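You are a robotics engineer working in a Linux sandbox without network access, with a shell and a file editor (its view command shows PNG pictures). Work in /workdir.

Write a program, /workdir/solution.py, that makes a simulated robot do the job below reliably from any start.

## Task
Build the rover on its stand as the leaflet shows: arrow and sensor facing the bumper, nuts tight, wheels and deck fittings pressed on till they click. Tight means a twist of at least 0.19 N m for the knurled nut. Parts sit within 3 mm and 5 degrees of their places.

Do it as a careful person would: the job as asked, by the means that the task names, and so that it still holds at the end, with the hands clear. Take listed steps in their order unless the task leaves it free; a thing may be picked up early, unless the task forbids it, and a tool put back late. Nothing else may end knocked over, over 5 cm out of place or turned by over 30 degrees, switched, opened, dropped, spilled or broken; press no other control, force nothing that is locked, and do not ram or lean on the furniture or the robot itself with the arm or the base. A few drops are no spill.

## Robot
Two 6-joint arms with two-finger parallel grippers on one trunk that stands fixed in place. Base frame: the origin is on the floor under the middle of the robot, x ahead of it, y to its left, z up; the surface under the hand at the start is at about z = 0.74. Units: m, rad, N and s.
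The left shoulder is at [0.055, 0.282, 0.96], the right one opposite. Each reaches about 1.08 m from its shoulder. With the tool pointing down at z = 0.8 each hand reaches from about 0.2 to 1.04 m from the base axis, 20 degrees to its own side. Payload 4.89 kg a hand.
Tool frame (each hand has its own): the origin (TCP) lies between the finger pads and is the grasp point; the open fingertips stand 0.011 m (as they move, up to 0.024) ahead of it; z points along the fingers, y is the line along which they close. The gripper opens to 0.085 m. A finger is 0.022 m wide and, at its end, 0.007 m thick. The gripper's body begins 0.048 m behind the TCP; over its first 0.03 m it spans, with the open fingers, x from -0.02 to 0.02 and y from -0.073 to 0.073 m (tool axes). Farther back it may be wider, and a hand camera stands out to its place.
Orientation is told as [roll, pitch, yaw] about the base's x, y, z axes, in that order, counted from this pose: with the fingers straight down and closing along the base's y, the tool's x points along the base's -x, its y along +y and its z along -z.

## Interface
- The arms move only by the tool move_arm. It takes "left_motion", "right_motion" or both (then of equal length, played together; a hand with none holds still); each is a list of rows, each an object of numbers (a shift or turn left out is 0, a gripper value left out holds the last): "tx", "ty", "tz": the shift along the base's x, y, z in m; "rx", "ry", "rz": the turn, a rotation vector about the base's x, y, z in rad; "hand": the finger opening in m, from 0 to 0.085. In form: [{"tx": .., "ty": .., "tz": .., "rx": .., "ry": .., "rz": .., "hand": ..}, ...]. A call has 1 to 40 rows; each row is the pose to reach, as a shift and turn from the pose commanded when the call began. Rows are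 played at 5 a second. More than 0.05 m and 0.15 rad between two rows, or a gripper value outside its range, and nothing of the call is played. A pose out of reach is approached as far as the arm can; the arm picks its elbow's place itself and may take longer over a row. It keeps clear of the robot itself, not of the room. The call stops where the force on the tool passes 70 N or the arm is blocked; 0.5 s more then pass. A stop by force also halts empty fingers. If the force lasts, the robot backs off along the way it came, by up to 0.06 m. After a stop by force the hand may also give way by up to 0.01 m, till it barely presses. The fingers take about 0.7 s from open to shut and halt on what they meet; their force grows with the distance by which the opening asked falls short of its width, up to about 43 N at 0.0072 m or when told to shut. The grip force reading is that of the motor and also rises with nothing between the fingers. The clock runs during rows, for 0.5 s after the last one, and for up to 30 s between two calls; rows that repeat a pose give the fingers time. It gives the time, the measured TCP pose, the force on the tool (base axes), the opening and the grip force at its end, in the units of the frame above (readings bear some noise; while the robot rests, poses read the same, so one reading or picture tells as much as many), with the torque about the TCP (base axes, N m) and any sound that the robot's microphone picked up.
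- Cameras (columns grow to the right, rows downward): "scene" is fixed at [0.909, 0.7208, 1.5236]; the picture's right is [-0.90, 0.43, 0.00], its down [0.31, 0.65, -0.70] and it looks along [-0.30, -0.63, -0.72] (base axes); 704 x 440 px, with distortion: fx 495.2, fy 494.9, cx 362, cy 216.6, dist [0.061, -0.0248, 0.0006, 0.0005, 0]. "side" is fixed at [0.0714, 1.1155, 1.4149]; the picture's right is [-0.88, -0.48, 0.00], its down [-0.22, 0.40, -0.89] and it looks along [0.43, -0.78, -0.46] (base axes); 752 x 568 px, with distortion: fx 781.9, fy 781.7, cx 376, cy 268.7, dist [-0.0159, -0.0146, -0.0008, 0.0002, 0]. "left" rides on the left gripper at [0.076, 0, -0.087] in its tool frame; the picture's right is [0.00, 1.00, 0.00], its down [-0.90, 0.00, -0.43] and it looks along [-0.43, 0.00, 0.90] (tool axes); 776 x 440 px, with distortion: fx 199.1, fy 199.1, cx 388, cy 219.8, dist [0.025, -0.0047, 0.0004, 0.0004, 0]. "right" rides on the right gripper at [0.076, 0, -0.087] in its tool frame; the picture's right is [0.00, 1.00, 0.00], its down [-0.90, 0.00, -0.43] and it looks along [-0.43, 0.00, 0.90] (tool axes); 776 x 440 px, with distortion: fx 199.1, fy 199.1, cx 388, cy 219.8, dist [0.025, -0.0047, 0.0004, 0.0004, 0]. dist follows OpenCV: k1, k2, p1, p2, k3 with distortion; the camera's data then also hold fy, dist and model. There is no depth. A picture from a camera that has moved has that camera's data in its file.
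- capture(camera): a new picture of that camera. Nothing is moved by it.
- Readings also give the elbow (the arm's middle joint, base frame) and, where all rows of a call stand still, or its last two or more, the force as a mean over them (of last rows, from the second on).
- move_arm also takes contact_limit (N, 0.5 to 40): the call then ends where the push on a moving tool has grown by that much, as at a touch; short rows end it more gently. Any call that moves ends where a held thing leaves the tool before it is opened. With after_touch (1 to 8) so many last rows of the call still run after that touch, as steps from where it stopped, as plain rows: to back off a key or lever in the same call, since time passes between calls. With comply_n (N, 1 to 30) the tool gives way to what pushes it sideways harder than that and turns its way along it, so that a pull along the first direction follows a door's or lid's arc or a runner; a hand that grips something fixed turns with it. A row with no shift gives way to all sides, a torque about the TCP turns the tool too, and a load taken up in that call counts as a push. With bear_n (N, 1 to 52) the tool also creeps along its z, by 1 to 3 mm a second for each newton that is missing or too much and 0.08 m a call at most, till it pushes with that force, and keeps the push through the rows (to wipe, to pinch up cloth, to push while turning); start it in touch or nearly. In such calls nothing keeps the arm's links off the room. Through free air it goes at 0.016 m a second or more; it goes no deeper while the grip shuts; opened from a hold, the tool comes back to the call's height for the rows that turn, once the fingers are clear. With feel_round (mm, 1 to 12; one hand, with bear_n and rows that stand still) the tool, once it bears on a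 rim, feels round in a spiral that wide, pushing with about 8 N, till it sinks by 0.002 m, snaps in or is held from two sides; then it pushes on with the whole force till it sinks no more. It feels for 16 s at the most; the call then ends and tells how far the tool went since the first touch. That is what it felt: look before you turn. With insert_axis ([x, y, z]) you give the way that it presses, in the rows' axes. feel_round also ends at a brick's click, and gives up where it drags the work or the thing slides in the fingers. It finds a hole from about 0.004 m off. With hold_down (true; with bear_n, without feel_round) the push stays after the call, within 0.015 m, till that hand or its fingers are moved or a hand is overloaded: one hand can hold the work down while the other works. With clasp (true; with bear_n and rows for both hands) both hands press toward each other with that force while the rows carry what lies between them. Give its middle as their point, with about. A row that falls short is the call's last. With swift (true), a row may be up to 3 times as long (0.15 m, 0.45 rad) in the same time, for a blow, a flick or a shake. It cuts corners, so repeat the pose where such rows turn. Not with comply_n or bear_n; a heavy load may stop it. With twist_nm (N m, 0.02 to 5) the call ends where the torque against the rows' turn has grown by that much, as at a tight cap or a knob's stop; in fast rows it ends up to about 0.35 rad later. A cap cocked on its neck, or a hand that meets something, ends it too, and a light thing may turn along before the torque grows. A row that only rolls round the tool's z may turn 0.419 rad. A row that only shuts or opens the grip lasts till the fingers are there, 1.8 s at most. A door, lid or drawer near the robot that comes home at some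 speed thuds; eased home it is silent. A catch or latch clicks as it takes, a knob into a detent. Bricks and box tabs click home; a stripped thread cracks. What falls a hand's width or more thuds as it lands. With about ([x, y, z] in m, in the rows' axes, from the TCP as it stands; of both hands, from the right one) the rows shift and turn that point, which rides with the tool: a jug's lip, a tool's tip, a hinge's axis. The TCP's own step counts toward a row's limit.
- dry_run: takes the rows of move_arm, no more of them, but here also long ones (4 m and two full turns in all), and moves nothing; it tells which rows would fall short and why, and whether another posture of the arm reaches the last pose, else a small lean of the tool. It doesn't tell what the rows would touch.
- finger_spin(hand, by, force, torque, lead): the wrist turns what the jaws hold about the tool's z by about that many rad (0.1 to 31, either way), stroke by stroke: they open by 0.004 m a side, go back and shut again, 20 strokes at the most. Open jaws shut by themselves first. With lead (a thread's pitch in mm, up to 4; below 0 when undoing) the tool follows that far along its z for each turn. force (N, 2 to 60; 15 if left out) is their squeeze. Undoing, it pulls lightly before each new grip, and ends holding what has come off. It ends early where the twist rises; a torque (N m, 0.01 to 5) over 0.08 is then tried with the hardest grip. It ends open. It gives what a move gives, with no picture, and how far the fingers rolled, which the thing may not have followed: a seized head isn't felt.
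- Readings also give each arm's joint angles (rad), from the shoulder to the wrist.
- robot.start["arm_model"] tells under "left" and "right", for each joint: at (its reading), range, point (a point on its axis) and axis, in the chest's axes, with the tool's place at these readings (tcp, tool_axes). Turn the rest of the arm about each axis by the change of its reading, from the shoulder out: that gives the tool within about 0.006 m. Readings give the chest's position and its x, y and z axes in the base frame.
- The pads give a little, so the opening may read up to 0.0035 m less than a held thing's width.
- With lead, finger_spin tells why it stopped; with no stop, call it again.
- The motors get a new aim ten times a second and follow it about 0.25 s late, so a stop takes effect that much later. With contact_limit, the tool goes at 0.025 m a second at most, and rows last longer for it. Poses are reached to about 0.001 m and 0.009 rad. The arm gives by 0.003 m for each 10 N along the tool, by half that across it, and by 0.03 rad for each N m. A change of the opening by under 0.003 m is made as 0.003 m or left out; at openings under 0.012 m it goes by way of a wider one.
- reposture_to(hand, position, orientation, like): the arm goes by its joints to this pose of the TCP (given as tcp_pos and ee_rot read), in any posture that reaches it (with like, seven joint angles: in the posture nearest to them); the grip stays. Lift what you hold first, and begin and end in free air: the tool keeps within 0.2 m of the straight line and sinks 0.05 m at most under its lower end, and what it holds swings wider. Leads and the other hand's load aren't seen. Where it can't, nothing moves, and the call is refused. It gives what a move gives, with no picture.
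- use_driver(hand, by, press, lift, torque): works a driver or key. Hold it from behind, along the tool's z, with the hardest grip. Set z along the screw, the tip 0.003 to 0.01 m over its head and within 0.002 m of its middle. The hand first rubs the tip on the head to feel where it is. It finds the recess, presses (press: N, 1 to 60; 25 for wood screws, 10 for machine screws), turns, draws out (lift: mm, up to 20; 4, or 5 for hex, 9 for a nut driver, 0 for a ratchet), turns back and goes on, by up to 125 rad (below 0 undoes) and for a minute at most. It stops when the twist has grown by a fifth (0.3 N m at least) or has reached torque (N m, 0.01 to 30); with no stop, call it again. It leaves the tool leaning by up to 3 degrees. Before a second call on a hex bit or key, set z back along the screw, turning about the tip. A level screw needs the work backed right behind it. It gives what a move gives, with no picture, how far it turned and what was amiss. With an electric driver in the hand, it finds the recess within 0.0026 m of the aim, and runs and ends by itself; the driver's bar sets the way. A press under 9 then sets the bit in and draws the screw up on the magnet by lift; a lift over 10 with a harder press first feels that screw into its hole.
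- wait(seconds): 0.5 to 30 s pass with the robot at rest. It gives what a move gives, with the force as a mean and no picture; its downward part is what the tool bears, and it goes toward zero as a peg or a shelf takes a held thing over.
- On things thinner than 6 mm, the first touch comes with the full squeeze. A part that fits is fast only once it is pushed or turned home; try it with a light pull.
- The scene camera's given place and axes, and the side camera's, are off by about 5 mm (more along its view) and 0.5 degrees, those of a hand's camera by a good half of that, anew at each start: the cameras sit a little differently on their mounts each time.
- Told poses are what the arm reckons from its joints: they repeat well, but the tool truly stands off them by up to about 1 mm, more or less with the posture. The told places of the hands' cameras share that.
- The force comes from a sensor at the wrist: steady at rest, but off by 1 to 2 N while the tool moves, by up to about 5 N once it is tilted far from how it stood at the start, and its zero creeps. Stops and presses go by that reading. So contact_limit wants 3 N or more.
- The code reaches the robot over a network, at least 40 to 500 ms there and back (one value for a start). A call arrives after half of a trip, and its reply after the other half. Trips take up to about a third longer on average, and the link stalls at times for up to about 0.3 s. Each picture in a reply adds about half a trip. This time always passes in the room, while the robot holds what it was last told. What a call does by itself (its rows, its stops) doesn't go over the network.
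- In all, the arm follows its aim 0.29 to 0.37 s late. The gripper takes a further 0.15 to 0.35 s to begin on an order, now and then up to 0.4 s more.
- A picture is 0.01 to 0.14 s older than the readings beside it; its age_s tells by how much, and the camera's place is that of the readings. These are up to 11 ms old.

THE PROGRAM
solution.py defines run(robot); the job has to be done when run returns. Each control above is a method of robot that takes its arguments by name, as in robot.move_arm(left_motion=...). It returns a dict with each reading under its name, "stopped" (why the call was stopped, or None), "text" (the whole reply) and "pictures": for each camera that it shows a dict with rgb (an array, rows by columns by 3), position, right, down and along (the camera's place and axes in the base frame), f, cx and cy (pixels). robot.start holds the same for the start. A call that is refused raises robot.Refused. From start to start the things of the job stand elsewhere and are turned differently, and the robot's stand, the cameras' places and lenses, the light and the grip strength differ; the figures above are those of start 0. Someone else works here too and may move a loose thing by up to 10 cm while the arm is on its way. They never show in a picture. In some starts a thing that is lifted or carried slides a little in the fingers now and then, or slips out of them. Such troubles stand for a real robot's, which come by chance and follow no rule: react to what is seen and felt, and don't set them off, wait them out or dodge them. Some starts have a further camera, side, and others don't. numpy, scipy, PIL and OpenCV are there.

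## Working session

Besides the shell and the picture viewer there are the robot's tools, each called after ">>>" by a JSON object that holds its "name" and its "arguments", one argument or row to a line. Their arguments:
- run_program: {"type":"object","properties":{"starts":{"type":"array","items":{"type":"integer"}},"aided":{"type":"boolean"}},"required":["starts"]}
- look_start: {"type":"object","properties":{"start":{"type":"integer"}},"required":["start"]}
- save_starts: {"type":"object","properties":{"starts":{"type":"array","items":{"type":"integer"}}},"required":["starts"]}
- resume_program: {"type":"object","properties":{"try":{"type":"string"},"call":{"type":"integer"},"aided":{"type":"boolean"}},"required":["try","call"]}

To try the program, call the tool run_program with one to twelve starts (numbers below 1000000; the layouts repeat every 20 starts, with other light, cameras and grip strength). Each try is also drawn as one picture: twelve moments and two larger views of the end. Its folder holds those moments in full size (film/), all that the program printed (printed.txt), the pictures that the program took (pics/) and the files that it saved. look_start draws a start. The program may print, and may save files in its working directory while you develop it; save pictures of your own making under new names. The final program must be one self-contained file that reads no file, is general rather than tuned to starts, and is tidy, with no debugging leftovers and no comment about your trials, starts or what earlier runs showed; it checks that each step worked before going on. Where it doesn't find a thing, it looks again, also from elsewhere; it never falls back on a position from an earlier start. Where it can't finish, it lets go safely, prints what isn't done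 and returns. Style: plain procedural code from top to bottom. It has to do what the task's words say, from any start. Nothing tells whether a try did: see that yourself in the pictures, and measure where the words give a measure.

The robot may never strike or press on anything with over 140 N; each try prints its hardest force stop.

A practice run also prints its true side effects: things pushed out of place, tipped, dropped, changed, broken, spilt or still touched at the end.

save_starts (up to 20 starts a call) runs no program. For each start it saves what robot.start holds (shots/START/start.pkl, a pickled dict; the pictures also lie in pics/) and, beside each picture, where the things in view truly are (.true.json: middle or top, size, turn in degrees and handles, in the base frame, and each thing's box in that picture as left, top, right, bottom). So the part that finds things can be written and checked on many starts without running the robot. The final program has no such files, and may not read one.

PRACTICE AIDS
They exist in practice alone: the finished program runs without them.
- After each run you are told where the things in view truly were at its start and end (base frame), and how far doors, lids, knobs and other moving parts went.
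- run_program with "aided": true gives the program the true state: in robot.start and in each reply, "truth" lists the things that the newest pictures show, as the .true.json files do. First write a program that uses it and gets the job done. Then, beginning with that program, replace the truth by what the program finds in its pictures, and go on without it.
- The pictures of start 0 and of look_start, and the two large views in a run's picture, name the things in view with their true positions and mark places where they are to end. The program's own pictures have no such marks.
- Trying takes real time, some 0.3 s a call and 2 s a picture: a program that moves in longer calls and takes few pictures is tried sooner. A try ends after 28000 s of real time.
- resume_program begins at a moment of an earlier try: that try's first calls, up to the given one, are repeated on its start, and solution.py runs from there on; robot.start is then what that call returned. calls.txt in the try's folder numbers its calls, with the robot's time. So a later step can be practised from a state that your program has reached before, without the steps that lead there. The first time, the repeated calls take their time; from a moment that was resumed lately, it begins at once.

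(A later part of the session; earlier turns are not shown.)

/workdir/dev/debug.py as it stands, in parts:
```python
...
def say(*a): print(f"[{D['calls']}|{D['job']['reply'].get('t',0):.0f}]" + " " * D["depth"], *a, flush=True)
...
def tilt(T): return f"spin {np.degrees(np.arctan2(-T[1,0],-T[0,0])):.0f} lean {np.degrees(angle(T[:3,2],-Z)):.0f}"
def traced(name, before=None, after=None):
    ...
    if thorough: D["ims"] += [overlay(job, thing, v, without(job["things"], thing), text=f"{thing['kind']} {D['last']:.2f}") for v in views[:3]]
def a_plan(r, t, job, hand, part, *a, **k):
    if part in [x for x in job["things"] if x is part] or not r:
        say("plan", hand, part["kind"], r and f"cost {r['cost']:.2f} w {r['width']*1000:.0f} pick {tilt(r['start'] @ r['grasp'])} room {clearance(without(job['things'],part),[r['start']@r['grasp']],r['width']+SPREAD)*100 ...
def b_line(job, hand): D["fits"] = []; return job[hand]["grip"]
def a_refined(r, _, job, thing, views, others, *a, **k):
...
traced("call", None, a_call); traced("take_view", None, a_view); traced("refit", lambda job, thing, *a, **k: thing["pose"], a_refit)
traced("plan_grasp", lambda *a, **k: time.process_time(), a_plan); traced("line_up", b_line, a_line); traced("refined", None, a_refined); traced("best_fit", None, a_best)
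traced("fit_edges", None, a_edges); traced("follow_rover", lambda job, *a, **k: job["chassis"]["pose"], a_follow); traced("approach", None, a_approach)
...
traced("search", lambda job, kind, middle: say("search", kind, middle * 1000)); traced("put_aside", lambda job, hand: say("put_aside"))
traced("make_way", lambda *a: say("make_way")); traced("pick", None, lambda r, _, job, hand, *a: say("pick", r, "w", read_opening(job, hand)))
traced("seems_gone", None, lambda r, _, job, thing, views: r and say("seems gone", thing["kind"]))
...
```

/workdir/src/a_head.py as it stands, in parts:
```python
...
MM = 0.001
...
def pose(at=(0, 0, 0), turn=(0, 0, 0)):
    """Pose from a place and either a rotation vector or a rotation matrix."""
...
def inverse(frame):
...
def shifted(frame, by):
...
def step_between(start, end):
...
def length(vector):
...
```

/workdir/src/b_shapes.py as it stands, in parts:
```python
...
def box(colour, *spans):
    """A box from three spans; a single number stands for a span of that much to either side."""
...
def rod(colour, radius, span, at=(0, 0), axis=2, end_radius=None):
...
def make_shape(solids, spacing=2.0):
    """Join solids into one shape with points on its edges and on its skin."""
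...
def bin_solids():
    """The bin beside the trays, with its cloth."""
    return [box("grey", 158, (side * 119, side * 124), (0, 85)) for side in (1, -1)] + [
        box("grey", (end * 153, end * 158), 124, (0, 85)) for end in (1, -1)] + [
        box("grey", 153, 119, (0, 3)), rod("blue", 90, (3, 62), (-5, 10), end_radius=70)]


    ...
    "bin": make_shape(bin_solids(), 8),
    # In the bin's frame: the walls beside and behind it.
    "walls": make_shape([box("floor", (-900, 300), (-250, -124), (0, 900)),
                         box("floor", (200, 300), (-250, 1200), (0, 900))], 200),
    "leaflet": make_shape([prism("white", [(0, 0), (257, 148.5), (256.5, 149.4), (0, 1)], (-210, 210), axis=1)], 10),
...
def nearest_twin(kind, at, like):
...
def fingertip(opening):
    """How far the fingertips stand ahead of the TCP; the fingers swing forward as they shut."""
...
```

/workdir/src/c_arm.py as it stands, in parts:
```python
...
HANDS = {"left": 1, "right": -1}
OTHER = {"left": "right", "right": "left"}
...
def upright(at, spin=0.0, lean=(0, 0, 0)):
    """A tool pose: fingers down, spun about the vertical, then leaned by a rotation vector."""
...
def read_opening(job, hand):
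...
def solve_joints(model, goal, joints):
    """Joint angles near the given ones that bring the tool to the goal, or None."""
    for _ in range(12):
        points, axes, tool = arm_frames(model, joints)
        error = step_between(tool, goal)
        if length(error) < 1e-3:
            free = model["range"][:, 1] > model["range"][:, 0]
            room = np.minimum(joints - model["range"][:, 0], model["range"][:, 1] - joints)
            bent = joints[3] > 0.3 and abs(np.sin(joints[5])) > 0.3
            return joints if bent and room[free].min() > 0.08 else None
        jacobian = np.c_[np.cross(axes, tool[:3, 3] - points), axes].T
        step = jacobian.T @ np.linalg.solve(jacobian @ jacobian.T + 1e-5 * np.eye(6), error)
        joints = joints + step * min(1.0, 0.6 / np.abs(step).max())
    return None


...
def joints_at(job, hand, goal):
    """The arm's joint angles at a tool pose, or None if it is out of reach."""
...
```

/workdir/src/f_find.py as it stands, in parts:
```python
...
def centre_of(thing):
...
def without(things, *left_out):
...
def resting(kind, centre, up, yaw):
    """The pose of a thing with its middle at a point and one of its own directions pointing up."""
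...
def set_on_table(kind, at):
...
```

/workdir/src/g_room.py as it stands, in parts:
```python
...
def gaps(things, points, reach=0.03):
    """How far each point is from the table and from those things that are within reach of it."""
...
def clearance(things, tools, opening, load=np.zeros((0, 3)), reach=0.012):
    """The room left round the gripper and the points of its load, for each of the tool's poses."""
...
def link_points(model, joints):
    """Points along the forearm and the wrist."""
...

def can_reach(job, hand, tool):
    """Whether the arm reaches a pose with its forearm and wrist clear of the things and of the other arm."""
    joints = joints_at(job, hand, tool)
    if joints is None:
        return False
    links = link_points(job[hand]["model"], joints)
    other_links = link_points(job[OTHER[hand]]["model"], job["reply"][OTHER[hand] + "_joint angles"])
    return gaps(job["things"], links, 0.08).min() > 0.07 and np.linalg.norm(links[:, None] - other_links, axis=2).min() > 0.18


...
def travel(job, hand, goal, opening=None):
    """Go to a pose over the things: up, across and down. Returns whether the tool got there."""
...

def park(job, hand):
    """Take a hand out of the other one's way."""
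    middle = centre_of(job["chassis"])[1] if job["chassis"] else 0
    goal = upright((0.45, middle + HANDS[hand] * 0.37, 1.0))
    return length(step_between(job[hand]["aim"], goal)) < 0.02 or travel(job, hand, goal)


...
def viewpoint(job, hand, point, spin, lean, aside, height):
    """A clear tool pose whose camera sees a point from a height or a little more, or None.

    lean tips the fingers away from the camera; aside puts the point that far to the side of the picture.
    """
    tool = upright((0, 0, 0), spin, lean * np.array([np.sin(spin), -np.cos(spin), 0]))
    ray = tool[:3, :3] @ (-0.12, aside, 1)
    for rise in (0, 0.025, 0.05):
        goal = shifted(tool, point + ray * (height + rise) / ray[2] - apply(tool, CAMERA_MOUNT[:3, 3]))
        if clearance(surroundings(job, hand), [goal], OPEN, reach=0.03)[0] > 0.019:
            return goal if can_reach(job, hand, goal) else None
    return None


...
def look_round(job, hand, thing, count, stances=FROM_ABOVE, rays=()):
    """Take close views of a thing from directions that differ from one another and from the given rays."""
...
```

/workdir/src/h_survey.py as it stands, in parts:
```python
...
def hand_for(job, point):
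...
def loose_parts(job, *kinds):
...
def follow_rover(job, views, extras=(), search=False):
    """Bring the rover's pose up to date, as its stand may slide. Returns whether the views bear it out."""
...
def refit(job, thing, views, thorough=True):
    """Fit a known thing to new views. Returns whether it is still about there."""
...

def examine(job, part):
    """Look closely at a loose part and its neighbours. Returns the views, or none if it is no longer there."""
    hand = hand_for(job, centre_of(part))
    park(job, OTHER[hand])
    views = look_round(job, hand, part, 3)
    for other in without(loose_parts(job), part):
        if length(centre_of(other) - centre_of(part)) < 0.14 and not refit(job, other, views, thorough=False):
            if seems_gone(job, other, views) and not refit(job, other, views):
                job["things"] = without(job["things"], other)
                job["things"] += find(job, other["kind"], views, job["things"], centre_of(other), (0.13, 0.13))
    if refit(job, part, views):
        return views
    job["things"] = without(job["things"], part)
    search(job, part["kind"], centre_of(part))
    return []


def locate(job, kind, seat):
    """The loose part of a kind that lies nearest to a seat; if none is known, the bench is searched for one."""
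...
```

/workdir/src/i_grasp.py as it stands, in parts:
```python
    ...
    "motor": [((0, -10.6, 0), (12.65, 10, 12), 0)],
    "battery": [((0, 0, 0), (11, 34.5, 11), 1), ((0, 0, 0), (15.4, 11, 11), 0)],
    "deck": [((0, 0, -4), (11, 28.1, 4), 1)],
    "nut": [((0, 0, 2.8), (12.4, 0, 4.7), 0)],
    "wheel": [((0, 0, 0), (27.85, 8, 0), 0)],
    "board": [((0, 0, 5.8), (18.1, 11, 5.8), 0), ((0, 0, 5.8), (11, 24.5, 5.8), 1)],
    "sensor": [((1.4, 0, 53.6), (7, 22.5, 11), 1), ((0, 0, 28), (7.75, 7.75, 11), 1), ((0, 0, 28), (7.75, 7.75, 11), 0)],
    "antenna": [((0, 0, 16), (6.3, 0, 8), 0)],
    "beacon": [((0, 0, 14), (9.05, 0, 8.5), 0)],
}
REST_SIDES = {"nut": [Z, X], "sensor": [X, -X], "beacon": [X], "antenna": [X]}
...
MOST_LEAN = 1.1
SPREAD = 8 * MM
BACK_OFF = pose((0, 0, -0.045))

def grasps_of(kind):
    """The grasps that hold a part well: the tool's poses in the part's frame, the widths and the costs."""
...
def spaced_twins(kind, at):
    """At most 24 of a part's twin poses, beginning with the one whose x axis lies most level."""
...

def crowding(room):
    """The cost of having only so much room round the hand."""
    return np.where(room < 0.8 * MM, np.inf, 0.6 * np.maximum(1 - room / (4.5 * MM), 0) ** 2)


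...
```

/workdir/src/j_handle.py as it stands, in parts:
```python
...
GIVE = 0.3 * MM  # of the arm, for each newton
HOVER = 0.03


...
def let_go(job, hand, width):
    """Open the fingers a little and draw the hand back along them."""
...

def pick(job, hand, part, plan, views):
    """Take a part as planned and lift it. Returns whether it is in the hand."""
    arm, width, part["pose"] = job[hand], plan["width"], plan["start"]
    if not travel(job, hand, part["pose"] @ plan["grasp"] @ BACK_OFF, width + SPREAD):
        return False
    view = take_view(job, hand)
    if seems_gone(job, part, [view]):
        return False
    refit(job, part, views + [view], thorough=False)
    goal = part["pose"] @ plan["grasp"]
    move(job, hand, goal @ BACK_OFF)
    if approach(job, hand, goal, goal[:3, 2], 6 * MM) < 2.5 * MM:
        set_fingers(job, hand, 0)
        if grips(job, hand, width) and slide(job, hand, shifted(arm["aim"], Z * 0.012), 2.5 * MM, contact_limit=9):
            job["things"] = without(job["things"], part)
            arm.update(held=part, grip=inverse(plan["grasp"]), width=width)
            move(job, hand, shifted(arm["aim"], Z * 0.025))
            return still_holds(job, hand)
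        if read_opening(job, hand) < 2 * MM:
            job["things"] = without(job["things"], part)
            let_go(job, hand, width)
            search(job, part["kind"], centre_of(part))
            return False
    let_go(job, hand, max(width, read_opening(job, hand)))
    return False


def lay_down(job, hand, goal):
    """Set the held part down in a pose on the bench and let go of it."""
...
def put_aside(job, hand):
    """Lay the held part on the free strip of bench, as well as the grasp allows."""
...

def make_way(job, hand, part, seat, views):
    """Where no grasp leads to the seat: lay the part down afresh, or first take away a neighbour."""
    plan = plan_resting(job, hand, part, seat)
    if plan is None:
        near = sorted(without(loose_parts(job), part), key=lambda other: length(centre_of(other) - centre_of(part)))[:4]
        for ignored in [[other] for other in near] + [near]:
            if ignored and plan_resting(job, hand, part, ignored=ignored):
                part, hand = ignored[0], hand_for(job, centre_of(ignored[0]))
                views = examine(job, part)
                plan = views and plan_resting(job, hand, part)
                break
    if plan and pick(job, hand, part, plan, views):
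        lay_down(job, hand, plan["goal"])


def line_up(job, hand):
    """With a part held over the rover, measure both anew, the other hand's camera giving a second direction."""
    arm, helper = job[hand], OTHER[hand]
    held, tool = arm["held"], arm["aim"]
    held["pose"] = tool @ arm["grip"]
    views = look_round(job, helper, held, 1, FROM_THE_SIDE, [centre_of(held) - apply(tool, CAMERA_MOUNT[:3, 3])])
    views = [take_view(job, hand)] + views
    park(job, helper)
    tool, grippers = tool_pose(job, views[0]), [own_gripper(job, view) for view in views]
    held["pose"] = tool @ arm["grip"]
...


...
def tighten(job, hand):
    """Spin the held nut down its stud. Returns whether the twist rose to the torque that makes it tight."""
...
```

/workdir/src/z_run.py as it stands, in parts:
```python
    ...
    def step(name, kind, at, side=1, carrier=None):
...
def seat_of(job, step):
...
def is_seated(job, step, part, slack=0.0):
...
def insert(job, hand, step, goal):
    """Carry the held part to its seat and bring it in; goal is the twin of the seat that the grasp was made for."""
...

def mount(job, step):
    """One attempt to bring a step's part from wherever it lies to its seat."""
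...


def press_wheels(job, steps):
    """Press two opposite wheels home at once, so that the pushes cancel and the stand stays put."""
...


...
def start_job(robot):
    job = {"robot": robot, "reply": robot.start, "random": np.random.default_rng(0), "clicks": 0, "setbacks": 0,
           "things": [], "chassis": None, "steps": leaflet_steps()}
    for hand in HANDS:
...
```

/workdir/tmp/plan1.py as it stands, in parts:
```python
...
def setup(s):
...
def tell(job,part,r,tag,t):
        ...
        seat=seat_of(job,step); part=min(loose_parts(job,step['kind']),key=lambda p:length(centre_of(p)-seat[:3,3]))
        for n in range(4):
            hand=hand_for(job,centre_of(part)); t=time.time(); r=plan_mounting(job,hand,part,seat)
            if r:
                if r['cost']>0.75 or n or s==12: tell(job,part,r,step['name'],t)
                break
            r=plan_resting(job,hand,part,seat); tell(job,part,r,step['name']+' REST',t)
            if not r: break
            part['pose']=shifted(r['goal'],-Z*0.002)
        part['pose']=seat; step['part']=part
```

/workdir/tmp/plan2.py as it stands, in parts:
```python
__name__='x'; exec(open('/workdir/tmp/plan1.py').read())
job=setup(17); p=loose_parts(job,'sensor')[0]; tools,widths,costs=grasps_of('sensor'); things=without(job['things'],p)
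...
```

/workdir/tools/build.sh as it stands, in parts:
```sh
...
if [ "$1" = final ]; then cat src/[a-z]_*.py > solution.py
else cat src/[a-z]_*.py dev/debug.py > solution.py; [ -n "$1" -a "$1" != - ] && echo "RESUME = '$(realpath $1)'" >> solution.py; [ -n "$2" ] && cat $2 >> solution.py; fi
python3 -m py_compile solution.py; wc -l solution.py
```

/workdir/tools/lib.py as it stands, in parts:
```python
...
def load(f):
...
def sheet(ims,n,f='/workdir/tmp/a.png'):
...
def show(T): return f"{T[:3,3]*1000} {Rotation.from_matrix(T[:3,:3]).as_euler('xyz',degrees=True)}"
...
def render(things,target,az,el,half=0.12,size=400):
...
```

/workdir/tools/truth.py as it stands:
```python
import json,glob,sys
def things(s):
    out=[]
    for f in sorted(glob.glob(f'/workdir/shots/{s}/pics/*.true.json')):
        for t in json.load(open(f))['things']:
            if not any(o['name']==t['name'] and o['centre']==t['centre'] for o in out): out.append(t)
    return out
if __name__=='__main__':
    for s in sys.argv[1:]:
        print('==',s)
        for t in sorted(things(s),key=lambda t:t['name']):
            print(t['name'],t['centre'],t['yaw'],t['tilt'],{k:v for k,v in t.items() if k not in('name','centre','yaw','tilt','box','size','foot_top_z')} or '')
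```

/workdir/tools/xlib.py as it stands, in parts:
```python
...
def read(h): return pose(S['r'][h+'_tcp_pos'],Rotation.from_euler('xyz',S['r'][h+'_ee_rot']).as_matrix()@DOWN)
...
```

```bash
cd /workdir; cp -r src tmp/src_v1; python3 - <<'EOF'
import re
def sub(f, a, b, n=1):
    s=open(f).read(); assert s.count(a)>=1, (f,a); open(f,'w').write(s.replace(a,b) if n==0 else s.replace(a,b,n))
sub('src/b_shapes.py','rod("blue", 90, (3, 62), (-5, 10), end_radius=70)]','rod("blue", 90, (3, 62), (-5, 10), end_radius=70)]')
sub('src/c_arm.py','joints[3] > 0.3 and abs(np.sin(joints[5])) > 0.3','joints[3] > 0.2 and abs(np.sin(joints[5])) > 0.3')
sub('src/c_arm.py','room[free].min() > 0.08','room[free].min() > 0.04')
sub('src/b_shapes.py','''    # In the bin's frame: the walls beside and behind it.
    "walls": make_shape([box("floor", (-900, 300), (-250, -124), (0, 900)),
''','''    # In the bin's frame: the walls beside and behind it, and room for the folds of its cloth.
    "walls": make_shape([box("floor", (-900, 300), (-250, -124), (0, 900)), box("blue", 110, 100, (0, 110)),
''')
sub('src/g_room.py','''def can_reach(job, hand, tool):
    """Whether the arm reaches a pose with its forearm and wrist clear of the things and of the other arm."""
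    joints = joints_at(job, hand, tool)
    if joints is None:
        return False
    links = link_points(job[hand]["model"], joints)
    other_links = link_points(job[OTHER[hand]]["model"], job["reply"][OTHER[hand] + "_joint angles"])
''','''def can_reach(job, hand, tool, other_joints):
    """Whether the arm reaches a pose with its forearm and wrist clear of the things and of the other arm."""
    joints = joints_at(job, hand, tool)
    if joints is None:
        return False
    links, other_links = link_points(job[hand]["model"], joints), link_points(job[OTHER[hand]]["model"], other_joints)
''')
sub('src/g_room.py','''def park(job, hand):
    """Take a hand out of the other one's way."""
    middle = centre_of(job["chassis"])[1] if job["chassis"] else 0
    goal = upright((0.45, middle + HANDS[hand] * 0.37, 1.0))
''','''def parking_pose(job, hand):
    middle = centre_of(job["chassis"])[1] if job["chassis"] else 0
    return upright((0.45, middle + HANDS[hand] * 0.37, 1.0))


def park(job, hand):
    """Take a hand out of the other one's way."""
    goal = parking_pose(job, hand)
''')
sub('src/g_room.py','return goal if can_reach(job, hand, goal) else None','return goal if can_reach(job, hand, goal, job["reply"][OTHER[hand] + "_joint angles"]) else None')
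sub('src/h_survey.py','''def examine(job, part):
    """Look closely at a loose part and its neighbours. Returns the views, or none if it is no longer there."""
    hand = hand_for(job, centre_of(part))
''','''def examine(job, hand, part):
    """Look closely at a loose part and its neighbours. Returns the views, or none if it is no longer there."""
''')
s=open('src/i_grasp.py').read()
s=s.replace('''    "battery": [((0, 0, 0), (11, 34.5, 11), 1), ((0, 0, 0), (15.4, 11, 11), 0)],
    "deck": [((0, 0, -4), (11, 28.1, 4), 1)],''','''    "battery": [((0, 0, 0), (8, 34.5, 11), 1), ((0, 0, 0), (15.4, 8, 11), 0)],
    "deck": [((0, 0, -4), (8, 28.1, 4), 1)],''')
s=s.replace('[((0, 0, 5.8), (18.1, 11, 5.8), 0), ((0, 0, 5.8), (11, 24.5, 5.8), 1)]','[((0, 0, 5.8), (18.1, 8, 5.8), 0), ((0, 0, 5.8), (8, 24.5, 5.8), 1)]')
s=s.replace('"beacon": [((0, 0, 14), (9.05, 0, 8.5), 0)],','"beacon": [((0, 0, 14), (9.05, 0, 8.5), 0), ((0, 0, 10.3), (2, 2, 17.5), 2)],')
i=s.index('def crowding'); 
s=s[:i]+'''def crowding(job, room):
    """The cost of having only so much room round the hand."""
    return np.where(room < job["least room"], np.inf, 0.6 * np.maximum(1 - room / (4.5 * MM), 0) ** 2)


def stance_cost(job, hand, things, tool, width, reached):
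    """What speaks against holding a part with the tool in this pose; reached keeps what is known of the arm's reach."""
    room = 1.0
    for opening, back in ((width + SPREAD, 0), (width, 0), (width + SPREAD, 0.012), (width + SPREAD, 0.03)):
        room = min(room, clearance(things, [tool @ pose((0, 0, -back))], opening)[0])
        if np.isinf(crowding(job, room)):
            return np.inf
    key = tuple(np.round(tool[:3].ravel() * 50))
    if key not in reached:
        parked = joints_at(job, OTHER[hand], parking_pose(job, OTHER[hand]))
        reached[key] = all(can_reach(job, hand, stop, parked) for stop in (shifted(tool, Z * HOVER), tool @ BACK_OFF, tool))
    return crowding(job, room) if reached[key] else np.inf


def rate_stances(job, hand, things, poses, tools, widths):
    """The tool's poses for all grasps on a part in each of these poses, with the least that each can cost."""
    stances = poses @ tools[:, None]
    lean = np.arccos(np.clip(-stances[..., 2, 2], -1, 1))
    spin = np.arctan2(-stances[..., 1, 0], -stances[..., 0, 0]) + 0.1 * HANDS[hand]
    posture = np.where(lean < MOST_LEAN, 0.5 * lean ** 2 + 0.03 * np.abs(spin), np.inf)
    grasp, twin = np.nonzero(np.isfinite(posture))
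    room, opening = np.zeros(lean.shape), widths[grasp] + SPREAD
    tips = [np.c_[np.full(len(grasp), across), side * (opening / 2 + out), fingertip(opening), np.ones(len(grasp))]
            for across, side, out in product((-11 * MM, 11 * MM), (-1, 1), (0, 7 * MM))]
    room[grasp, twin] = np.min([gaps(things, np.einsum("nij,nj->ni", stances[grasp, twin, :3], tip), 5 * MM) for tip in tips], 0)
    return {"poses": poses, "stances": stances, "posture": posture, "costs": posture + crowding(job, room),
            "checked": np.zeros(lean.shape, bool)}


def plan_grasp(job, hand, part, goals, ignored=(), coaxial=False):
    """The best way for a hand to take a part so that it can be put into one of the goal poses, or None."""
    tools, widths, costs = grasps_of(part["kind"])
    costs = costs + job["random"].random(len(costs)) * job["setbacks"] * 0.05
    if coaxial:
        costs[(tools[:, 2, 2] > -0.999) | (np.linalg.norm(tools[:, :2, 3], axis=1) > MM)] = np.inf
    things, reached = without(job["things"], part, *ignored), {}
    ends = [rate_stances(job, hand, things, poses, tools, widths) for poses in (spaced_twins(part["kind"], part["pose"]), goals)]
    totals = costs + sum(end["costs"].min(1) for end in ends)
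    while np.isfinite(totals.min()):
        best = totals.argmin()
        chosen = [(end, (best, end["costs"][best].argmin())) for end in ends]
        unchecked = [(end, at) for end, at in chosen if not end["checked"][at]]
        if not unchecked:
            start, goal = (end["poses"][at[1]] for end, at in chosen)
            return {"hand": hand, "part": part, "grasp": tools[best], "width": widths[best], "start": start, "goal": goal,
                    "cost": totals[best]}
        end, at = unchecked[0]
        end["checked"][at] = True
        end["costs"][at] = end["posture"][at] + stance_cost(job, hand, things, end["stances"][at], widths[best], reached)
        totals[best] = costs[best] + sum(end["costs"][best].min() for end in ends)
    return None


def plan_mounting(job, part, seat):
    """A way straight to the seat, with the nearer hand if it can."""
    near = hand_for(job, centre_of(part))
    for hand in (near, OTHER[near]) if abs((centre_of(part) - centre_of(job["chassis"]))[1]) < 0.15 else (near,):
        plan = plan_grasp(job, hand, part, spaced_twins(part["kind"], seat), coaxial=part["kind"] == "nut")
        if plan:
            return dict(plan, to_seat=True)
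    return None


def rest_poses(job, hand, part, up):
    """Poses in which a part lies on the free strip of bench in front of the rover, with a given side up."""
    kind, middle = part["kind"], centre_of(job["chassis"])
    known = [centre_of(thing) for thing in [job["chassis"]] + without(loose_parts(job), part)]
    spot = max((middle + (-0.18, HANDS[hand] * out, 0) for out in (0.07, -0.04, 0.18, 0.29)),
               key=lambda spot: min(0.105, *(length((spot - other)[:2]) for other in known)))
    return [shifted(set_on_table(kind, resting(kind, spot, up, yaw)), Z * 2 * MM) for yaw in np.arange(8) * np.pi / 4]


def plan_resting(job, part, seat=None, ignored=()):
    """A way to lay a part down in the open; where a seat is given, if possible so that it can go on from there."""
    kind, hand, plans = part["kind"], hand_for(job, centre_of(part)), []
    for up in REST_SIDES.get(kind, [Z]):
        rests = rest_poses(job, hand, part, up)
        while rests and (plan := plan_grasp(job, hand, part, np.vstack([spaced_twins(kind, at) for at in rests]), ignored)):
            plans.append(dict(plan, to_seat=False))
            if seat is None or plan_mounting(dict(job, things=without(job["things"], part)), dict(part, pose=plan["goal"]), seat):
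                return plans[-1]
            rests = [at for at in rests if length(step_between(nearest_twin(kind, at, plan["goal"]), plan["goal"])) > 0.1]
    return plans[job["setbacks"] % len(plans)] if plans else None


def plan_clearing(job, part):
    """A way to take away a neighbour that keeps the hand from a part."""
    near = sorted(without(loose_parts(job), part), key=lambda other: length(centre_of(other) - centre_of(part)))[:4]
    for ignored in [[other] for other in near] + [near]:
        if ignored and plan_resting(job, part, ignored=ignored):
            return next(filter(None, (plan_resting(job, other) for other in ignored)), None)
    return None


def plan_move(job, part, seat):
    """The next move toward a seat. Only where there is none may the fingers graze what lies about."""
    for job["least room"] in (0.8 * MM, -0.4 * MM, -1.6 * MM):
        plan = plan_mounting(job, part, seat) or plan_resting(job, part, seat) or plan_clearing(job, part)
        if plan:
            return plan
    return None


'''
s=s.replace('BACK_OFF = pose((0, 0, -0.045))','HOVER = 0.03\nBACK_OFF = pose((0, 0, -0.04))')
open('src/i_grasp.py','w').write(s)
s=open('src/j_handle.py').read()
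s=s.replace('HOVER = 0.03\n','')
s=s.replace('''def pick(job, hand, part, plan, views):
    """Take a part as planned and lift it. Returns whether it is in the hand."""
    arm, width, part["pose"] = job[hand], plan["width"], plan["start"]
    if not travel(job, hand, part["pose"] @ plan["grasp"] @ BACK_OFF, width + SPREAD):
''','''def pick(job, plan, views):
    """Take a part as planned and lift it. Returns whether it is in the hand."""
    hand, part, width = plan["hand"], plan["part"], plan["width"]
    arm, part["pose"] = job[hand], nearest_twin(part["kind"], part["pose"], plan["start"])
    change = step_between(plan["start"], part["pose"])
    if length(change[:3]) > 4 * MM or length(change[3:]) > 0.1:
        return False
    if not travel(job, hand, part["pose"] @ plan["grasp"] @ BACK_OFF, width + SPREAD):
''')
i=s.index('def make_way'); j=s.index('def line_up'); s=s[:i]+s[j:]
open('src/j_handle.py','w').write(s)
s=open('src/z_run.py').read()
i=s.index('def mount('); j=s.index('def press_wheels')
s=s[:i]+'''def install(job, step, plan):
    """Put the held part in its seat, make it fast and look whether it sits right."""
    hand, part, kind = plan["hand"], plan["part"], step["kind"]
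    if insert(job, hand, step, plan["goal"]):
        is_fast = kind != "nut" or tighten(job, hand)
        let_go(job, hand, plan["width"])
        views = look_round(job, hand, part, 3)
        follow_rover(job, views)
        if refit(job, part, views) and is_fast and is_seated(job, step, part, 5 * MM * (kind == "wheel")):
            part["pose"], step["part"] = nearest_twin(kind, part["pose"], seat_of(job, step)), part
    elif job[hand]["held"]:
        put_aside(job, hand)


def mount(job, step):
    """One move that brings a step's part from wherever it lies to its seat, or nearer to it."""
    seat = seat_of(job, step)
    part = locate(job, step["kind"], seat)
    views = part and examine(job, hand_for(job, centre_of(part)), part)
    plan = views and plan_move(job, part, seat)
    if plan and (plan["part"] is not part or plan["hand"] != views[0]["hand"]):
        views = examine(job, plan["hand"], plan["part"])
    if plan and views and pick(job, plan, views):
        if plan["to_seat"]:
            install(job, step, plan)
        else:
            lay_down(job, plan["hand"], plan["goal"])


'''+s[j:]
s=s.replace('''"setbacks": 0,
           "things"''','''"setbacks": 0,
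           "least room": 0.0, "things"''')
open('src/z_run.py','w').write(s)
s=open('dev/debug.py').read()
s=s.replace('traced("make_way", lambda *a: say("make_way")); traced("pick", None, lambda r, _, job, hand, *a: say("pick", r, "w", read_opening(job, hand)))','traced("pick", None, lambda r, _, job, plan, *a: say("pick", r, "w", read_opening(job, plan["hand"])))')
i=s.index('def a_plan'); j=s.index('def b_line')
s=s[:i]+'''def a_plan(r, t, job, part, *a, **k):
    oth = r and without(job['things'], r['part'])
    say("plan", r and f"{r['hand']} {r['part']['kind']} {'seat' if r['to_seat'] else 'REST'} least {job['least room']*1000:.1f} cost {r['cost']:.2f} w {r['width']*1000:.0f} pick {tilt(r['start'] @ r['grasp'])} room {clearance(oth,[r['start']@r['grasp']],r['width']+SPREAD)*1000} place {tilt(r['goal'] @ r['grasp'])} room {clearance(oth,[r['goal']@r['grasp']],r['width']+SPREAD)*1000} grip {inverse(r['grasp'])[:3,3]*1000}", f"{time.process_time()-t:.1f}s")
'''+s[j:]
s=s.replace('traced("plan_grasp", lambda','traced("plan_move", lambda')
open('dev/debug.py','w').write(s)
s=open('tmp/plan1.py').read()
i=s.index("        for n in range(4):")
s=s[:i]+'''        for n in range(4):
            job['setbacks']=n; t=time.time(); r=plan_move(job,part,seat)
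            if not r: print(step['name'],'NO PLAN',f'{time.time()-t:.1f}s'); break
            if r['cost']>0.75 or n or s==12 or not r['to_seat']: tell(job,r['part'],r,f"{step['name']} {r['hand']} {'' if r['to_seat'] else 'REST '+r['part']['kind']} least {job['least room']*1000:.1f}",t)
            if r['to_seat']: break
            r['part']['pose']=shifted(r['goal'],-Z*0.002)
        part['pose']=seat; step['part']=part
'''
open('tmp/plan1.py','w').write(s)
EOF
export OMP_NUM_THREADS=1 OPENBLAS_NUM_THREADS=1; (timeout 550 python3 tmp/plan1.py 12 13 14 17 > tmp/o1.txt 2>&1 & timeout 550 python3 tmp/plan1.py 1 8 9 15 4 > tmp/o2.txt 2>&1; wait); cat tmp/o1.txt tmp/o2.txt
```

```text
== 12
front left motor left  least 0.8 cost 0.51 w 25 pick (-94,1) room [11.32] place (-90,0) room [4.5] grip [10.6   0.   22.55] up [ 0. -0. -1.] 0.9s
front right motor right  least 0.8 cost 0.51 w 25 pick (89,2) room [11.64] place (90,0) room [4.5] grip [10.6   0.   22.55] up [0. 0. 1.] 0.1s
rear left motor left  least 0.8 cost 0.51 w 25 pick (-94,1) room [10.85] place (-90,0) room [4.65] grip [10.6   0.   22.55] up [-0. -0.  1.] 0.1s
rear right motor right  least 0.8 cost 0.51 w 25 pick (90,2) room [11.86] place (90,0) room [4.65] grip [10.6   0.   22.55] up [0. 0. 1.] 0.1s
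battery left  least 0.8 cost 0.50 w 69 pick (81,1) room [10.91] place (-0,0) room [5.96] grip [-0.    0.   13.65] up [-0. -0.  1.] 1.8s
deck left  least 0.8 cost 0.49 w 56 pick (86,0) room [9.79] place (-0,0) room [4.1] grip [-0.    0.   11.37] up [-0. -0.  1.] 6.2s
front nut right  least 0.8 cost 0.24 w 25 pick (1,1) room [3.82] place (8,0) room [4.48] grip [ 0.    0.   20.38] up [-0.  0.  1.] 1.2s
rear nut right REST nut least 0.8 cost 0.49 w 25 pick (-1,15) room [3.03] place (0,0) room [12.] grip [ 2.8   0.   21.08] up [ 0. -1.  0.] 9.4s
rear nut right REST nut least 0.8 cost 0.10 w 25 pick (0,0) room [4.15] place (45,0) room [6.15] grip [ 2.8   0.   15.08] up [ 0. -1.  0.] 13.9s
rear nut right REST nut least 0.8 cost 0.13 w 25 pick (45,0) room [4.15] place (-45,0) room [6.15] grip [ 2.8   0.   15.08] up [ 0. -1.  0.] 12.3s
rear nut right REST nut least 0.8 cost 1.33 w 25 pick (135,30) room [3.71] place (-60,60) room [3.83] grip [-4.92 -0.   22.48] up [0. 0. 1.] 2.4s
front left wheel left  least 0.8 cost 0.21 w 56 pick (-95,1) room [11.48] place (-90,0) room [6.3] grip [ 0.    0.   10.98] up [ 0. -0. -1.] 1.0s
front right wheel right  least 0.8 cost 0.21 w 56 pick (90,1) room [12.] place (90,0) room [6.3] grip [ 0.    0.   10.98] up [0. 0. 1.] 0.2s
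rear left wheel left  least 0.8 cost 0.21 w 56 pick (-94,1) room [12.] place (-90,0) room [6.3] grip [ 0.    0.   10.98] up [ 0. -0. -1.] 0.2s
rear right wheel right  least 0.8 cost 0.21 w 56 pick (90,1) room [12.] place (90,0) room [6.3] grip [ 0.    0.   10.98] up [-0.  0. -1.] 0.2s
board right  least 0.8 cost 0.58 w 49 pick (-0,1) room [6.28] place (-0,0) room [5.87] grip [ 0.    0.   25.57] up [-0. -0.  1.] 3.1s
sensor right REST sensor least 0.8 cost 0.50 w 45 pick (-33,19) room [3.78] place (-45,15) room [9.63] grip [52.14  0.    2.91] up [1. 0. 0.] 9.0s
sensor right  least 0.8 cost 1.49 w 45 pick (-45,60) room [1.79] place (180,30) room [12.] grip [23.09  0.   64.55] up [-0. -0.  1.] 1.3s
beacon right  least 0.8 cost 1.71 w 18 pick (-7,30) room [2.57] place (-82,60) room [1.93] grip [-12.12  -0.    29.89] up [0. 0. 1.] 2.3s
antenna right  least 0.8 cost 0.37 w 13 pick (1,1) room [10.33] place (-67,0) room [2.95] grip [ 0.    0.   33.99] up [-0. -0.  1.] 2.0s
== 13
rear nut right REST nut least 0.8 cost 0.28 w 25 pick (-32,1) room [3.39] place (0,0) room [6.53] grip [-0.   -0.   20.38] up [0. 0. 1.] 5.4s
rear nut left  least 0.8 cost 0.21 w 25 pick (-0,0) room [4.53] place (-3,0) room [4.48] grip [ 0.    0.   20.38] up [0. 0. 1.] 2.6s
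board right REST board least 0.8 cost 0.50 w 36 pick (-15,14) room [4.6] place (-0,30) room [4.78] grip [ 2.9   0.   21.63] up [0. 0. 1.] 1.2s
board right  least 0.8 cost 0.60 w 36 pick (-0,0) room [11.05] place (-90,0) room [3.85] grip [ 0.   0.  25.9] up [0. 0. 1.] 0.2s
sensor right REST sensor least 0.8 cost 0.56 w 16 pick (-74,26) room [3.53] place (0,15) room [7.16] grip [-27.05   0.    25.2 ] up [1. 0. 0.] 5.0s
sensor right REST sensor least 0.8 cost 0.16 w 16 pick (0,0) room [5.3] place (0,0) room [7.3] grip [-30.5    0.    15.46] up [1. 0. 0.] 5.2s
sensor right REST sensor least 0.8 cost 0.21 w 16 pick (0,0) room [5.3] place (0,0) room [7.3] grip [-30.5    0.    15.46] up [1. 0. 0.] 5.3s
sensor right REST sensor least 0.8 cost 0.17 w 16 pick (0,0) room [5.3] place (0,0) room [7.3] grip [-30.5    0.    15.46] up [1. 0. 0.] 5.1s
beacon NO PLAN 44.4s
== 14
front nut right REST nut least 0.8 cost 0.83 w 25 pick (-87,12) room [2.46] place (-0,45) room [5.4] grip [ 6.98  0.   21.56] up [0. 0. 1.] 1.7s
front nut right  least 0.8 cost 0.22 w 25 pick (-0,0) room [4.53] place (4,0) room [4.48] grip [-0.   -0.   20.38] up [-0. -0.  1.] 0.5s
rear nut right REST nut least 0.8 cost 0.34 w 25 pick (91,15) room [3.13] place (0,15) room [6.] grip [-2.7   0.   16.86] up [ 0. -1.  0.] 7.7s
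rear nut right REST nut least 0.8 cost 1.25 w 25 pick (0,30) room [3.71] place (-60,60) room [3.83] grip [-4.92 -0.   22.48] up [0. 0. 1.] 1.9s
rear nut right  least 0.8 cost 0.21 w 25 pick (0,0) room [4.53] place (4,0) room [4.48] grip [-0.   -0.   20.38] up [-0. -0.  1.] 0.4s
sensor right REST sensor least 0.8 cost 0.64 w 45 pick (-60,11) room [5.83] place (-45,15) room [12.] grip [52.14  0.    6.41] up [1. 0. 0.] 4.2s
sensor left  least 0.8 cost 1.08 w 16 pick (135,30) room [4.38] place (0,60) room [5.77] grip [-21.75   0.    31.96] up [-0.  0.  1.] 1.3s
beacon right  least 0.8 cost 1.99 w 18 pick (66,32) room [1.7] place (-71,60) room [1.29] grip [-12.12  -0.    29.89] up [ 0. -0.  1.] 0.8s
== 17
board right  least 0.8 cost 0.94 w 36 pick (-77,15) room [6.42] place (90,15) room [3.17] grip [-4.  -0.  27.2] up [-0.  0.  1.] 0.2s
sensor NO PLAN 1.6s
beacon right REST beacon least 0.8 cost 0.47 w 35 pick (1,1) room [3.25] place (0,0) room [7.86] grip [ 5.   10.3  18.73] up [0.97 0.26 0.  ] 3.4s
beacon right  least 0.8 cost 1.53 w 18 pick (-90,60) room [2.86] place (0,30) room [3.74] grip [ 2.    0.   33.51] up [0. 0. 1.] 0.8s
== 1
sensor right  least 0.8 cost 0.92 w 45 pick (-90,38) room [4.49] place (-0,45) room [12.] grip [-36.91   0.    54.32] up [-0. -0.  1.] 3.6s
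beacon right REST beacon least 0.8 cost 0.49 w 35 pick (69,3) room [3.96] place (0,0) room [9.36] grip [  0.   -10.3   20.23] up [1. 0. 0.] 4.9s
beacon right  least 0.8 cost 1.56 w 18 pick (90,60) room [2.86] place (-8,30) room [3.14] grip [ 2.    0.   33.51] up [ 0. -0.  1.] 0.8s
== 8
front nut right REST nut least 0.8 cost 0.79 w 25 pick (-77,22) room [1.35] place (0,15) room [6.64] grip [ 7.7   0.   20.31] up [-0.  1.  0.] 10.6s
front nut right REST nut least 0.8 cost 0.12 w 25 pick (0,0) room [4.15] place (45,0) room [6.15] grip [ 2.8   0.   15.08] up [ 0. -1.  0.] 14.4s
front nut right REST nut least 0.8 cost 0.18 w 25 pick (45,0) room [6.65] place (-45,0) room [8.65] grip [ 2.8   0.   17.58] up [ 0. -1.  0.] 13.7s
front nut right REST nut least 0.8 cost 1.34 w 25 pick (-45,45) room [3.06] place (-0,45) room [2.93] grip [ 1.98  0.   23.06] up [0. 0. 1.] 2.9s
rear nut right REST nut least 0.8 cost 1.88 w 25 pick (170,15) room [0.92] place (-60,60) room [2.41] grip [-2.42  0.   23.98] up [0. 0. 1.] 3.0s
rear nut right  least 0.8 cost 0.20 w 25 pick (-0,0) room [4.53] place (11,0) room [4.48] grip [ 0.    0.   20.38] up [0. 0. 1.] 0.4s
sensor right REST sensor least 0.8 cost 0.65 w 45 pick (-21,18) room [4.51] place (-45,0) room [12.] grip [51.1   0.   20.33] up [1. 0. 0.] 4.2s
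sensor right  least 0.8 cost 1.22 w 16 pick (-45,45) room [3.6] place (180,45) room [5.13] grip [11.8   0.   32.25] up [-0.  0.  1.] 0.5s
beacon right REST beacon least 0.8 cost 0.41 w 18 pick (-43,2) room [4.1] place (0,0) room [8.75] grip [-14.     0.    21.39] up [ 0. -1.  0.] 3.8s
beacon right  least 0.8 cost 1.59 w 18 pick (0,30) room [2.89] place (-79,60) room [2.71] grip [-12.12  -0.    29.89] up [ 0. -0.  1.] 0.8s
== 9
rear nut right REST nut least 0.8 cost 0.61 w 25 pick (94,17) room [3.41] place (0,15) room [7.1] grip [-5.72 -0.   22.29] up [0. 0. 1.] 1.7s
rear nut right  least 0.8 cost 0.24 w 25 pick (-0,0) room [4.53] place (12,0) room [4.48] grip [ 0.    0.   20.38] up [0. 0. 1.] 0.4s
beacon right REST beacon least 0.8 cost 1.26 w 18 pick (-33,29) room [1.15] place (-45,30) room [4.89] grip [12.12  0.   15.89] up [ 0. -1.  0.] 7.6s
beacon right  least 0.8 cost 1.60 w 18 pick (-45,30) room [2.89] place (102,60) room [2.71] grip [12.12  0.   29.89] up [ 0. -0.  1.] 0.6s
== 15
front right motor right  least 0.8 cost 0.83 w 25 pick (90,1) room [2.05] place (90,0) room [3.15] grip [ 8.1   0.   21.05] up [0. 0. 1.] 0.2s
board right  least 0.8 cost 0.92 w 36 pick (-87,6) room [5.76] place (90,15) room [3.17] grip [-4.  -0.  27.2] up [-0. -0.  1.] 0.4s
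sensor right REST sensor least 0.8 cost 0.18 w 16 pick (9,3) room [4.68] place (-45,15) room [4.75] grip [27.05  0.   22.7 ] up [1. 0. 0.] 5.3s
sensor left  least 0.8 cost 1.24 w 16 pick (-45,45) room [3.6] place (180,45) room [5.13] grip [11.8   0.   32.25] up [-0. -0.  1.] 1.5s
beacon right REST beacon least 0.8 cost 0.45 w 18 pick (-76,4) room [3.81] place (0,0) room [8.75] grip [-14.     0.    21.39] up [ 0. -1.  0.] 3.8s
beacon right  least 0.8 cost 1.65 w 18 pick (0,30) room [2.89] place (-73,60) room [2.08] grip [-12.12  -0.    29.89] up [0. 0. 1.] 0.8s
== 4
sensor right REST sensor least 0.8 cost 0.50 w 45 pick (19,3) room [3.49] place (-45,15) room [8.51] grip [57.14  0.    0.41] up [1. 0. 0.] 3.3s
sensor right  least 0.8 cost 1.24 w 16 pick (-45,45) room [3.6] place (180,45) room [5.13] grip [11.8   0.   32.25] up [-0.  0.  1.] 0.5s
beacon right  least 0.8 cost 1.46 w 18 pick (0,21) room [1.95] place (-84,45) room [0.98] grip [-7.4   0.   29.79] up [-0.  0.  1.] 1.2s
```

```bash
cd /workdir; export OMP_NUM_THREADS=1 OPENBLAS_NUM_THREADS=1; cat > tmp/r1.py <<'EOF'
exec(open('/workdir/tmp/plan1.py').read().split("if __name__")[0])
ims=[]
for s,kind in ((13,'beacon'),(17,'sensor')):
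    job=setup(s); print(s,show(job['chassis']['pose']))
    for t in job['things']: print('  ',t['kind'],centre_of(t)*1000,t['pose'][2,:3])
    p=loose_parts(job,kind)[0]
    keep=[t for t in job['things'] if t['kind'] not in ('motor','wheel','deck','battery','nut','board') and not (kind=='beacon' and t['kind']=='sensor')]
    for az,el in ((np.pi,1.5),(np.pi,0.5),(np.pi/2,0.5)): ims.append(render(keep,centre_of(p),az,el,0.1,400))
sheet(ims,3)
EOF
python3 tmp/r1.py
```

```text
13 [750.62  91.61 764.59] [ 0.09 -0.    0.05]
   chassis [745.57  91.59 774.34] [0. 0. 1.]
   deck [863.15 318.03 761.43] [0.   0.01 1.  ]
   motor [706.42 260.07 761.22] [0.02 0.   1.  ]
   motor [791.26 264.86 761.24] [0.02 0.   1.  ]
   motor [720.87 -89.34 761.08] [-0.01  0.01  1.  ]
   motor [806.07 -89.47 760.99] [-1.    0.01 -0.02]
   wheel [699.96 359.83 776.52] [-0.49 -0.01  0.87]
   wheel [784.81 364.31 776.51] [-0.13 -0.01  0.99]
   wheel [ 720.18 -189.29  776.16] [ 0.05 -0.    1.  ]
   wheel [ 806.82 -189.35  776.21] [-0.39 -0.    0.92]
   battery [701.12 437.67 760.16] [0.02 0.01 1.  ]
   sensor [ 672.56 -252.06  756.2 ] [0.92 0.38 0.02]
   board [ 946.   -253.33  756.57] [-0.16  0.32  0.93]
   beacon [ 911.84 -350.06  748.55] [ 0.95  0.31 -0.03]
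   antenna [ 889.06 -238.76  793.86] [ 0. -0.  1.]
   nut [ 714.14 -320.8   755.32] [ 0.02 -0.01  1.  ]
   nut [ 784.87 -238.76  755.3 ] [-0. -0.  1.]
   left tray [780.78 358.17 744.35] [0. 0. 1.]
   right tray [ 800.64 -183.21  748.85] [0. 0. 1.]
   bin [ 980.62 -495.39  782.5 ] [0. 0. 1.]
   walls [ 680.62  -20.39 1190.  ] [0. 0. 1.]
   leaflet [1045.32   91.61  868.5 ] [0. 0. 1.]
17 [601.07 -10.35 763.66] [0.04 0.07 0.04]
   chassis [596.04 -10.36 773.42] [-0.  0.  1.]
   deck [686.28 178.41 760.36] [0. 0. 1.]
   motor [521.72 147.56 760.1 ] [ 0.   -0.01  1.  ]
   motor [606.46 138.15 760.09] [ 0.03 -0.01  1.  ]
   motor [ 571.1  -191.33  759.99] [-0.01  0.01  1.  ]
   motor [ 656.36 -191.25  759.85] [-0.02  0.01  1.  ]
   wheel [531.97 246.72 775.18] [-0.15 -0.01  0.99]
   wheel [616.45 237.1  775.16] [-0.33 -0.03  0.94]
   wheel [ 570.32 -291.18  775.06] [-0.17 -0.01  0.99]
   wheel [ 656.92 -291.09  775.09] [ 0.8  -0.01  0.61]
   battery [621.77 303.28 758.98] [-0.03  0.    1.  ]
   sensor [ 774.66 -421.56  755.88] [0.83 0.55 0.07]
   board [ 735.47 -121.6   756.16] [-0.02  0.49  0.87]
   beacon [ 773.37 -242.89  756.08] [ 1.    0.07 -0.02]
   antenna [ 739.29 -340.69  792.37] [-0. -0.  1.]
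   nut [ 522.2  -344.63  754.49] [-0.    0.01  1.  ]
   nut [ 623.38 -394.69  754.1 ] [-0.01 -0.01  1.  ]
   left tray [611.42 231.92 744.35] [-0. -0.  1.]
   right tray [ 651.07 -285.01  748.85] [0. 0. 1.]
   bin [ 831.07 -597.35  782.5 ] [0. 0. 1.]
   walls [ 531.07 -122.35 1190.  ] [0. 0. 1.]
   leaflet [895.77 -10.35 868.5 ] [0. 0. 1.]
```

View /workdir/tmp/a.png

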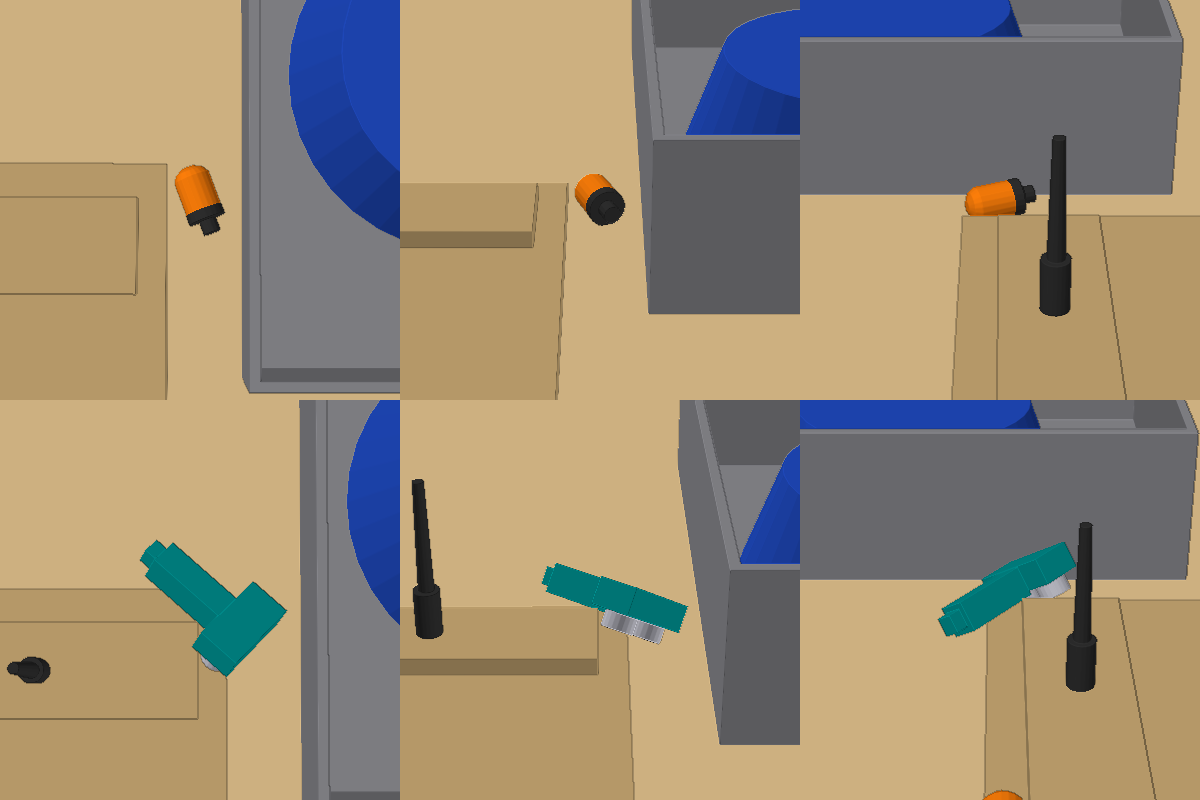

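>>> {"name": "save_starts", "arguments": {
  "starts": [33,37,53]
}}

```text
shots/33: start.pkl, pics/000_scene.true.json, pics/000_right.true.json, pics/000_left.true.json, pics/000_side.true.json
shots/37: start.pkl, pics/000_scene.true.json, pics/000_right.true.json, pics/000_left.true.json, pics/000_side.true.json
shots/53: start.pkl, pics/000_scene.true.json, pics/000_right.true.json, pics/000_left.true.json, pics/000_side.true.json
```

```bash
cd /workdir; python3 tools/truth.py 13 33 53 17 37 | grep -E "==|beacon|sensor|chassis|nut|board|bin|stand"; python3 - <<'EOF'
import pickle
for s in (13,33,53,17,37):
    d=pickle.load(open(f'/workdir/shots/{s}/start.pkl','rb')); print(s,d['left_tcp_pos'],d['right_tcp_pos'],d['chest position'],list(d['pictures']))
print({k:v for k,v in d['arm_model']['right'].items()})
EOF
```

```text
== 13
controller board [0.946, -0.255, 0.757] -20.0 21 
knurled nut [0.713, -0.322, 0.756] -76.0 0 
knurled nut [0.784, -0.24, 0.756] -145.0 0 
range sensor [0.671, -0.253, 0.758] -159.0 89 
signal beacon [0.911, -0.351, 0.749] -67.0 92 
== 33
controller board [0.946, -0.255, 0.757] -20.0 21 
knurled nut [0.713, -0.322, 0.756] -76.0 0 
knurled nut [0.784, -0.24, 0.756] -145.0 0 
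range sensor [0.671, -0.253, 0.758] -159.0 89 
signal beacon [0.911, -0.351, 0.749] -67.0 92 
== 53
controller board [0.946, -0.255, 0.757] -20.0 21 
knurled nut [0.713, -0.322, 0.756] -76.0 0 
knurled nut [0.784, -0.24, 0.756] -145.0 0 
range sensor [0.671, -0.253, 0.758] -159.0 89 
signal beacon [0.911, -0.351, 0.749] -67.0 92 
== 17
controller board [0.734, -0.121, 0.758] 102.0 29 
knurled nut [0.521, -0.344, 0.756] -74.0 0 
knurled nut [0.622, -0.394, 0.756] 146.0 0 
range sensor [0.773, -0.42, 0.758] -44.0 86 
signal beacon [0.772, -0.242, 0.758] -8.0 92 
== 37
controller board [0.734, -0.121, 0.758] 102.0 29 
knurled nut [0.521, -0.344, 0.756] -74.0 0 
knurled nut [0.622, -0.394, 0.756] 146.0 0 
range sensor [0.773, -0.421, 0.758] -44.0 86 
signal beacon [0.772, -0.242, 0.758] -8.0 92 
13 [0.5221, 0.2044, 1.1019] [0.6894, -0.3206, 1.0648] [0.0, -0.0, 0.9599] ['scene', 'right', 'left', 'side']
33 [0.7035, 0.2624, 1.0046] [0.6227, -0.3521, 1.0296] [-0.0001, -0.0001, 0.9599] ['scene', 'right', 'left', 'side']
53 [0.6683, 0.2696, 1.0672] [0.6347, -0.3472, 1.0404] [0.0, -0.0002, 0.96] ['scene', 'right', 'left', 'side']
17 [0.6103, 0.1444, 1.0554] [0.6786, -0.3529, 1.0095] [0.0, -0.0002, 0.9602] ['scene', 'right', 'left', 'side']
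37 [0.6436, 0.1463, 1.0278] [0.5732, -0.2875, 1.0546] [0.0001, -0.0002, 0.9599] ['scene', 'right', 'left', 'side']
{'at': [-0.00262, 0.07226, 0.0, 1.72281, 1.79507, 1.5708, -0.00419], 'range': [[-2.96706, 2.96706], [-1.65806, 1.95477], [0.0, 0.0], [0.03491, 2.86234], [-1.15192, 4.76475], [-2.96706, 2.96706], [-3.05433, 3.05433]], 'point': [[0.06, -0.42, 0.0], [0.0604, -0.282, 0.0], [0.0604, -0.282, 0.0], [0.0907, -0.4131, 0.4239], [0.4729, -0.4141, 0.3367], [0.4732, -0.2871, 0.3367], [0.5732, -0.2873, 0.2367]], 'axis': [[0.0, 0.0, 1.0], [0.0026, 1.0, 0.0], [0.0, 0.0, 0.0], [0.0026, 1.0, 0.0], [-0.0026, -1.0, 0.0], [-1.0, 0.0026, -0.0001], [0.0001, 0.0, -1.0]], 'slides': [False, False, False, False, False, False, False], 'tcp': [0.5732, -0.2873, 0.0947], 'tool_axes': [[-1.0, -0.0016, -0.0001], [-0.0016, 1.0, 0.0], [0.0001, 0.0, -1.0]]}
```

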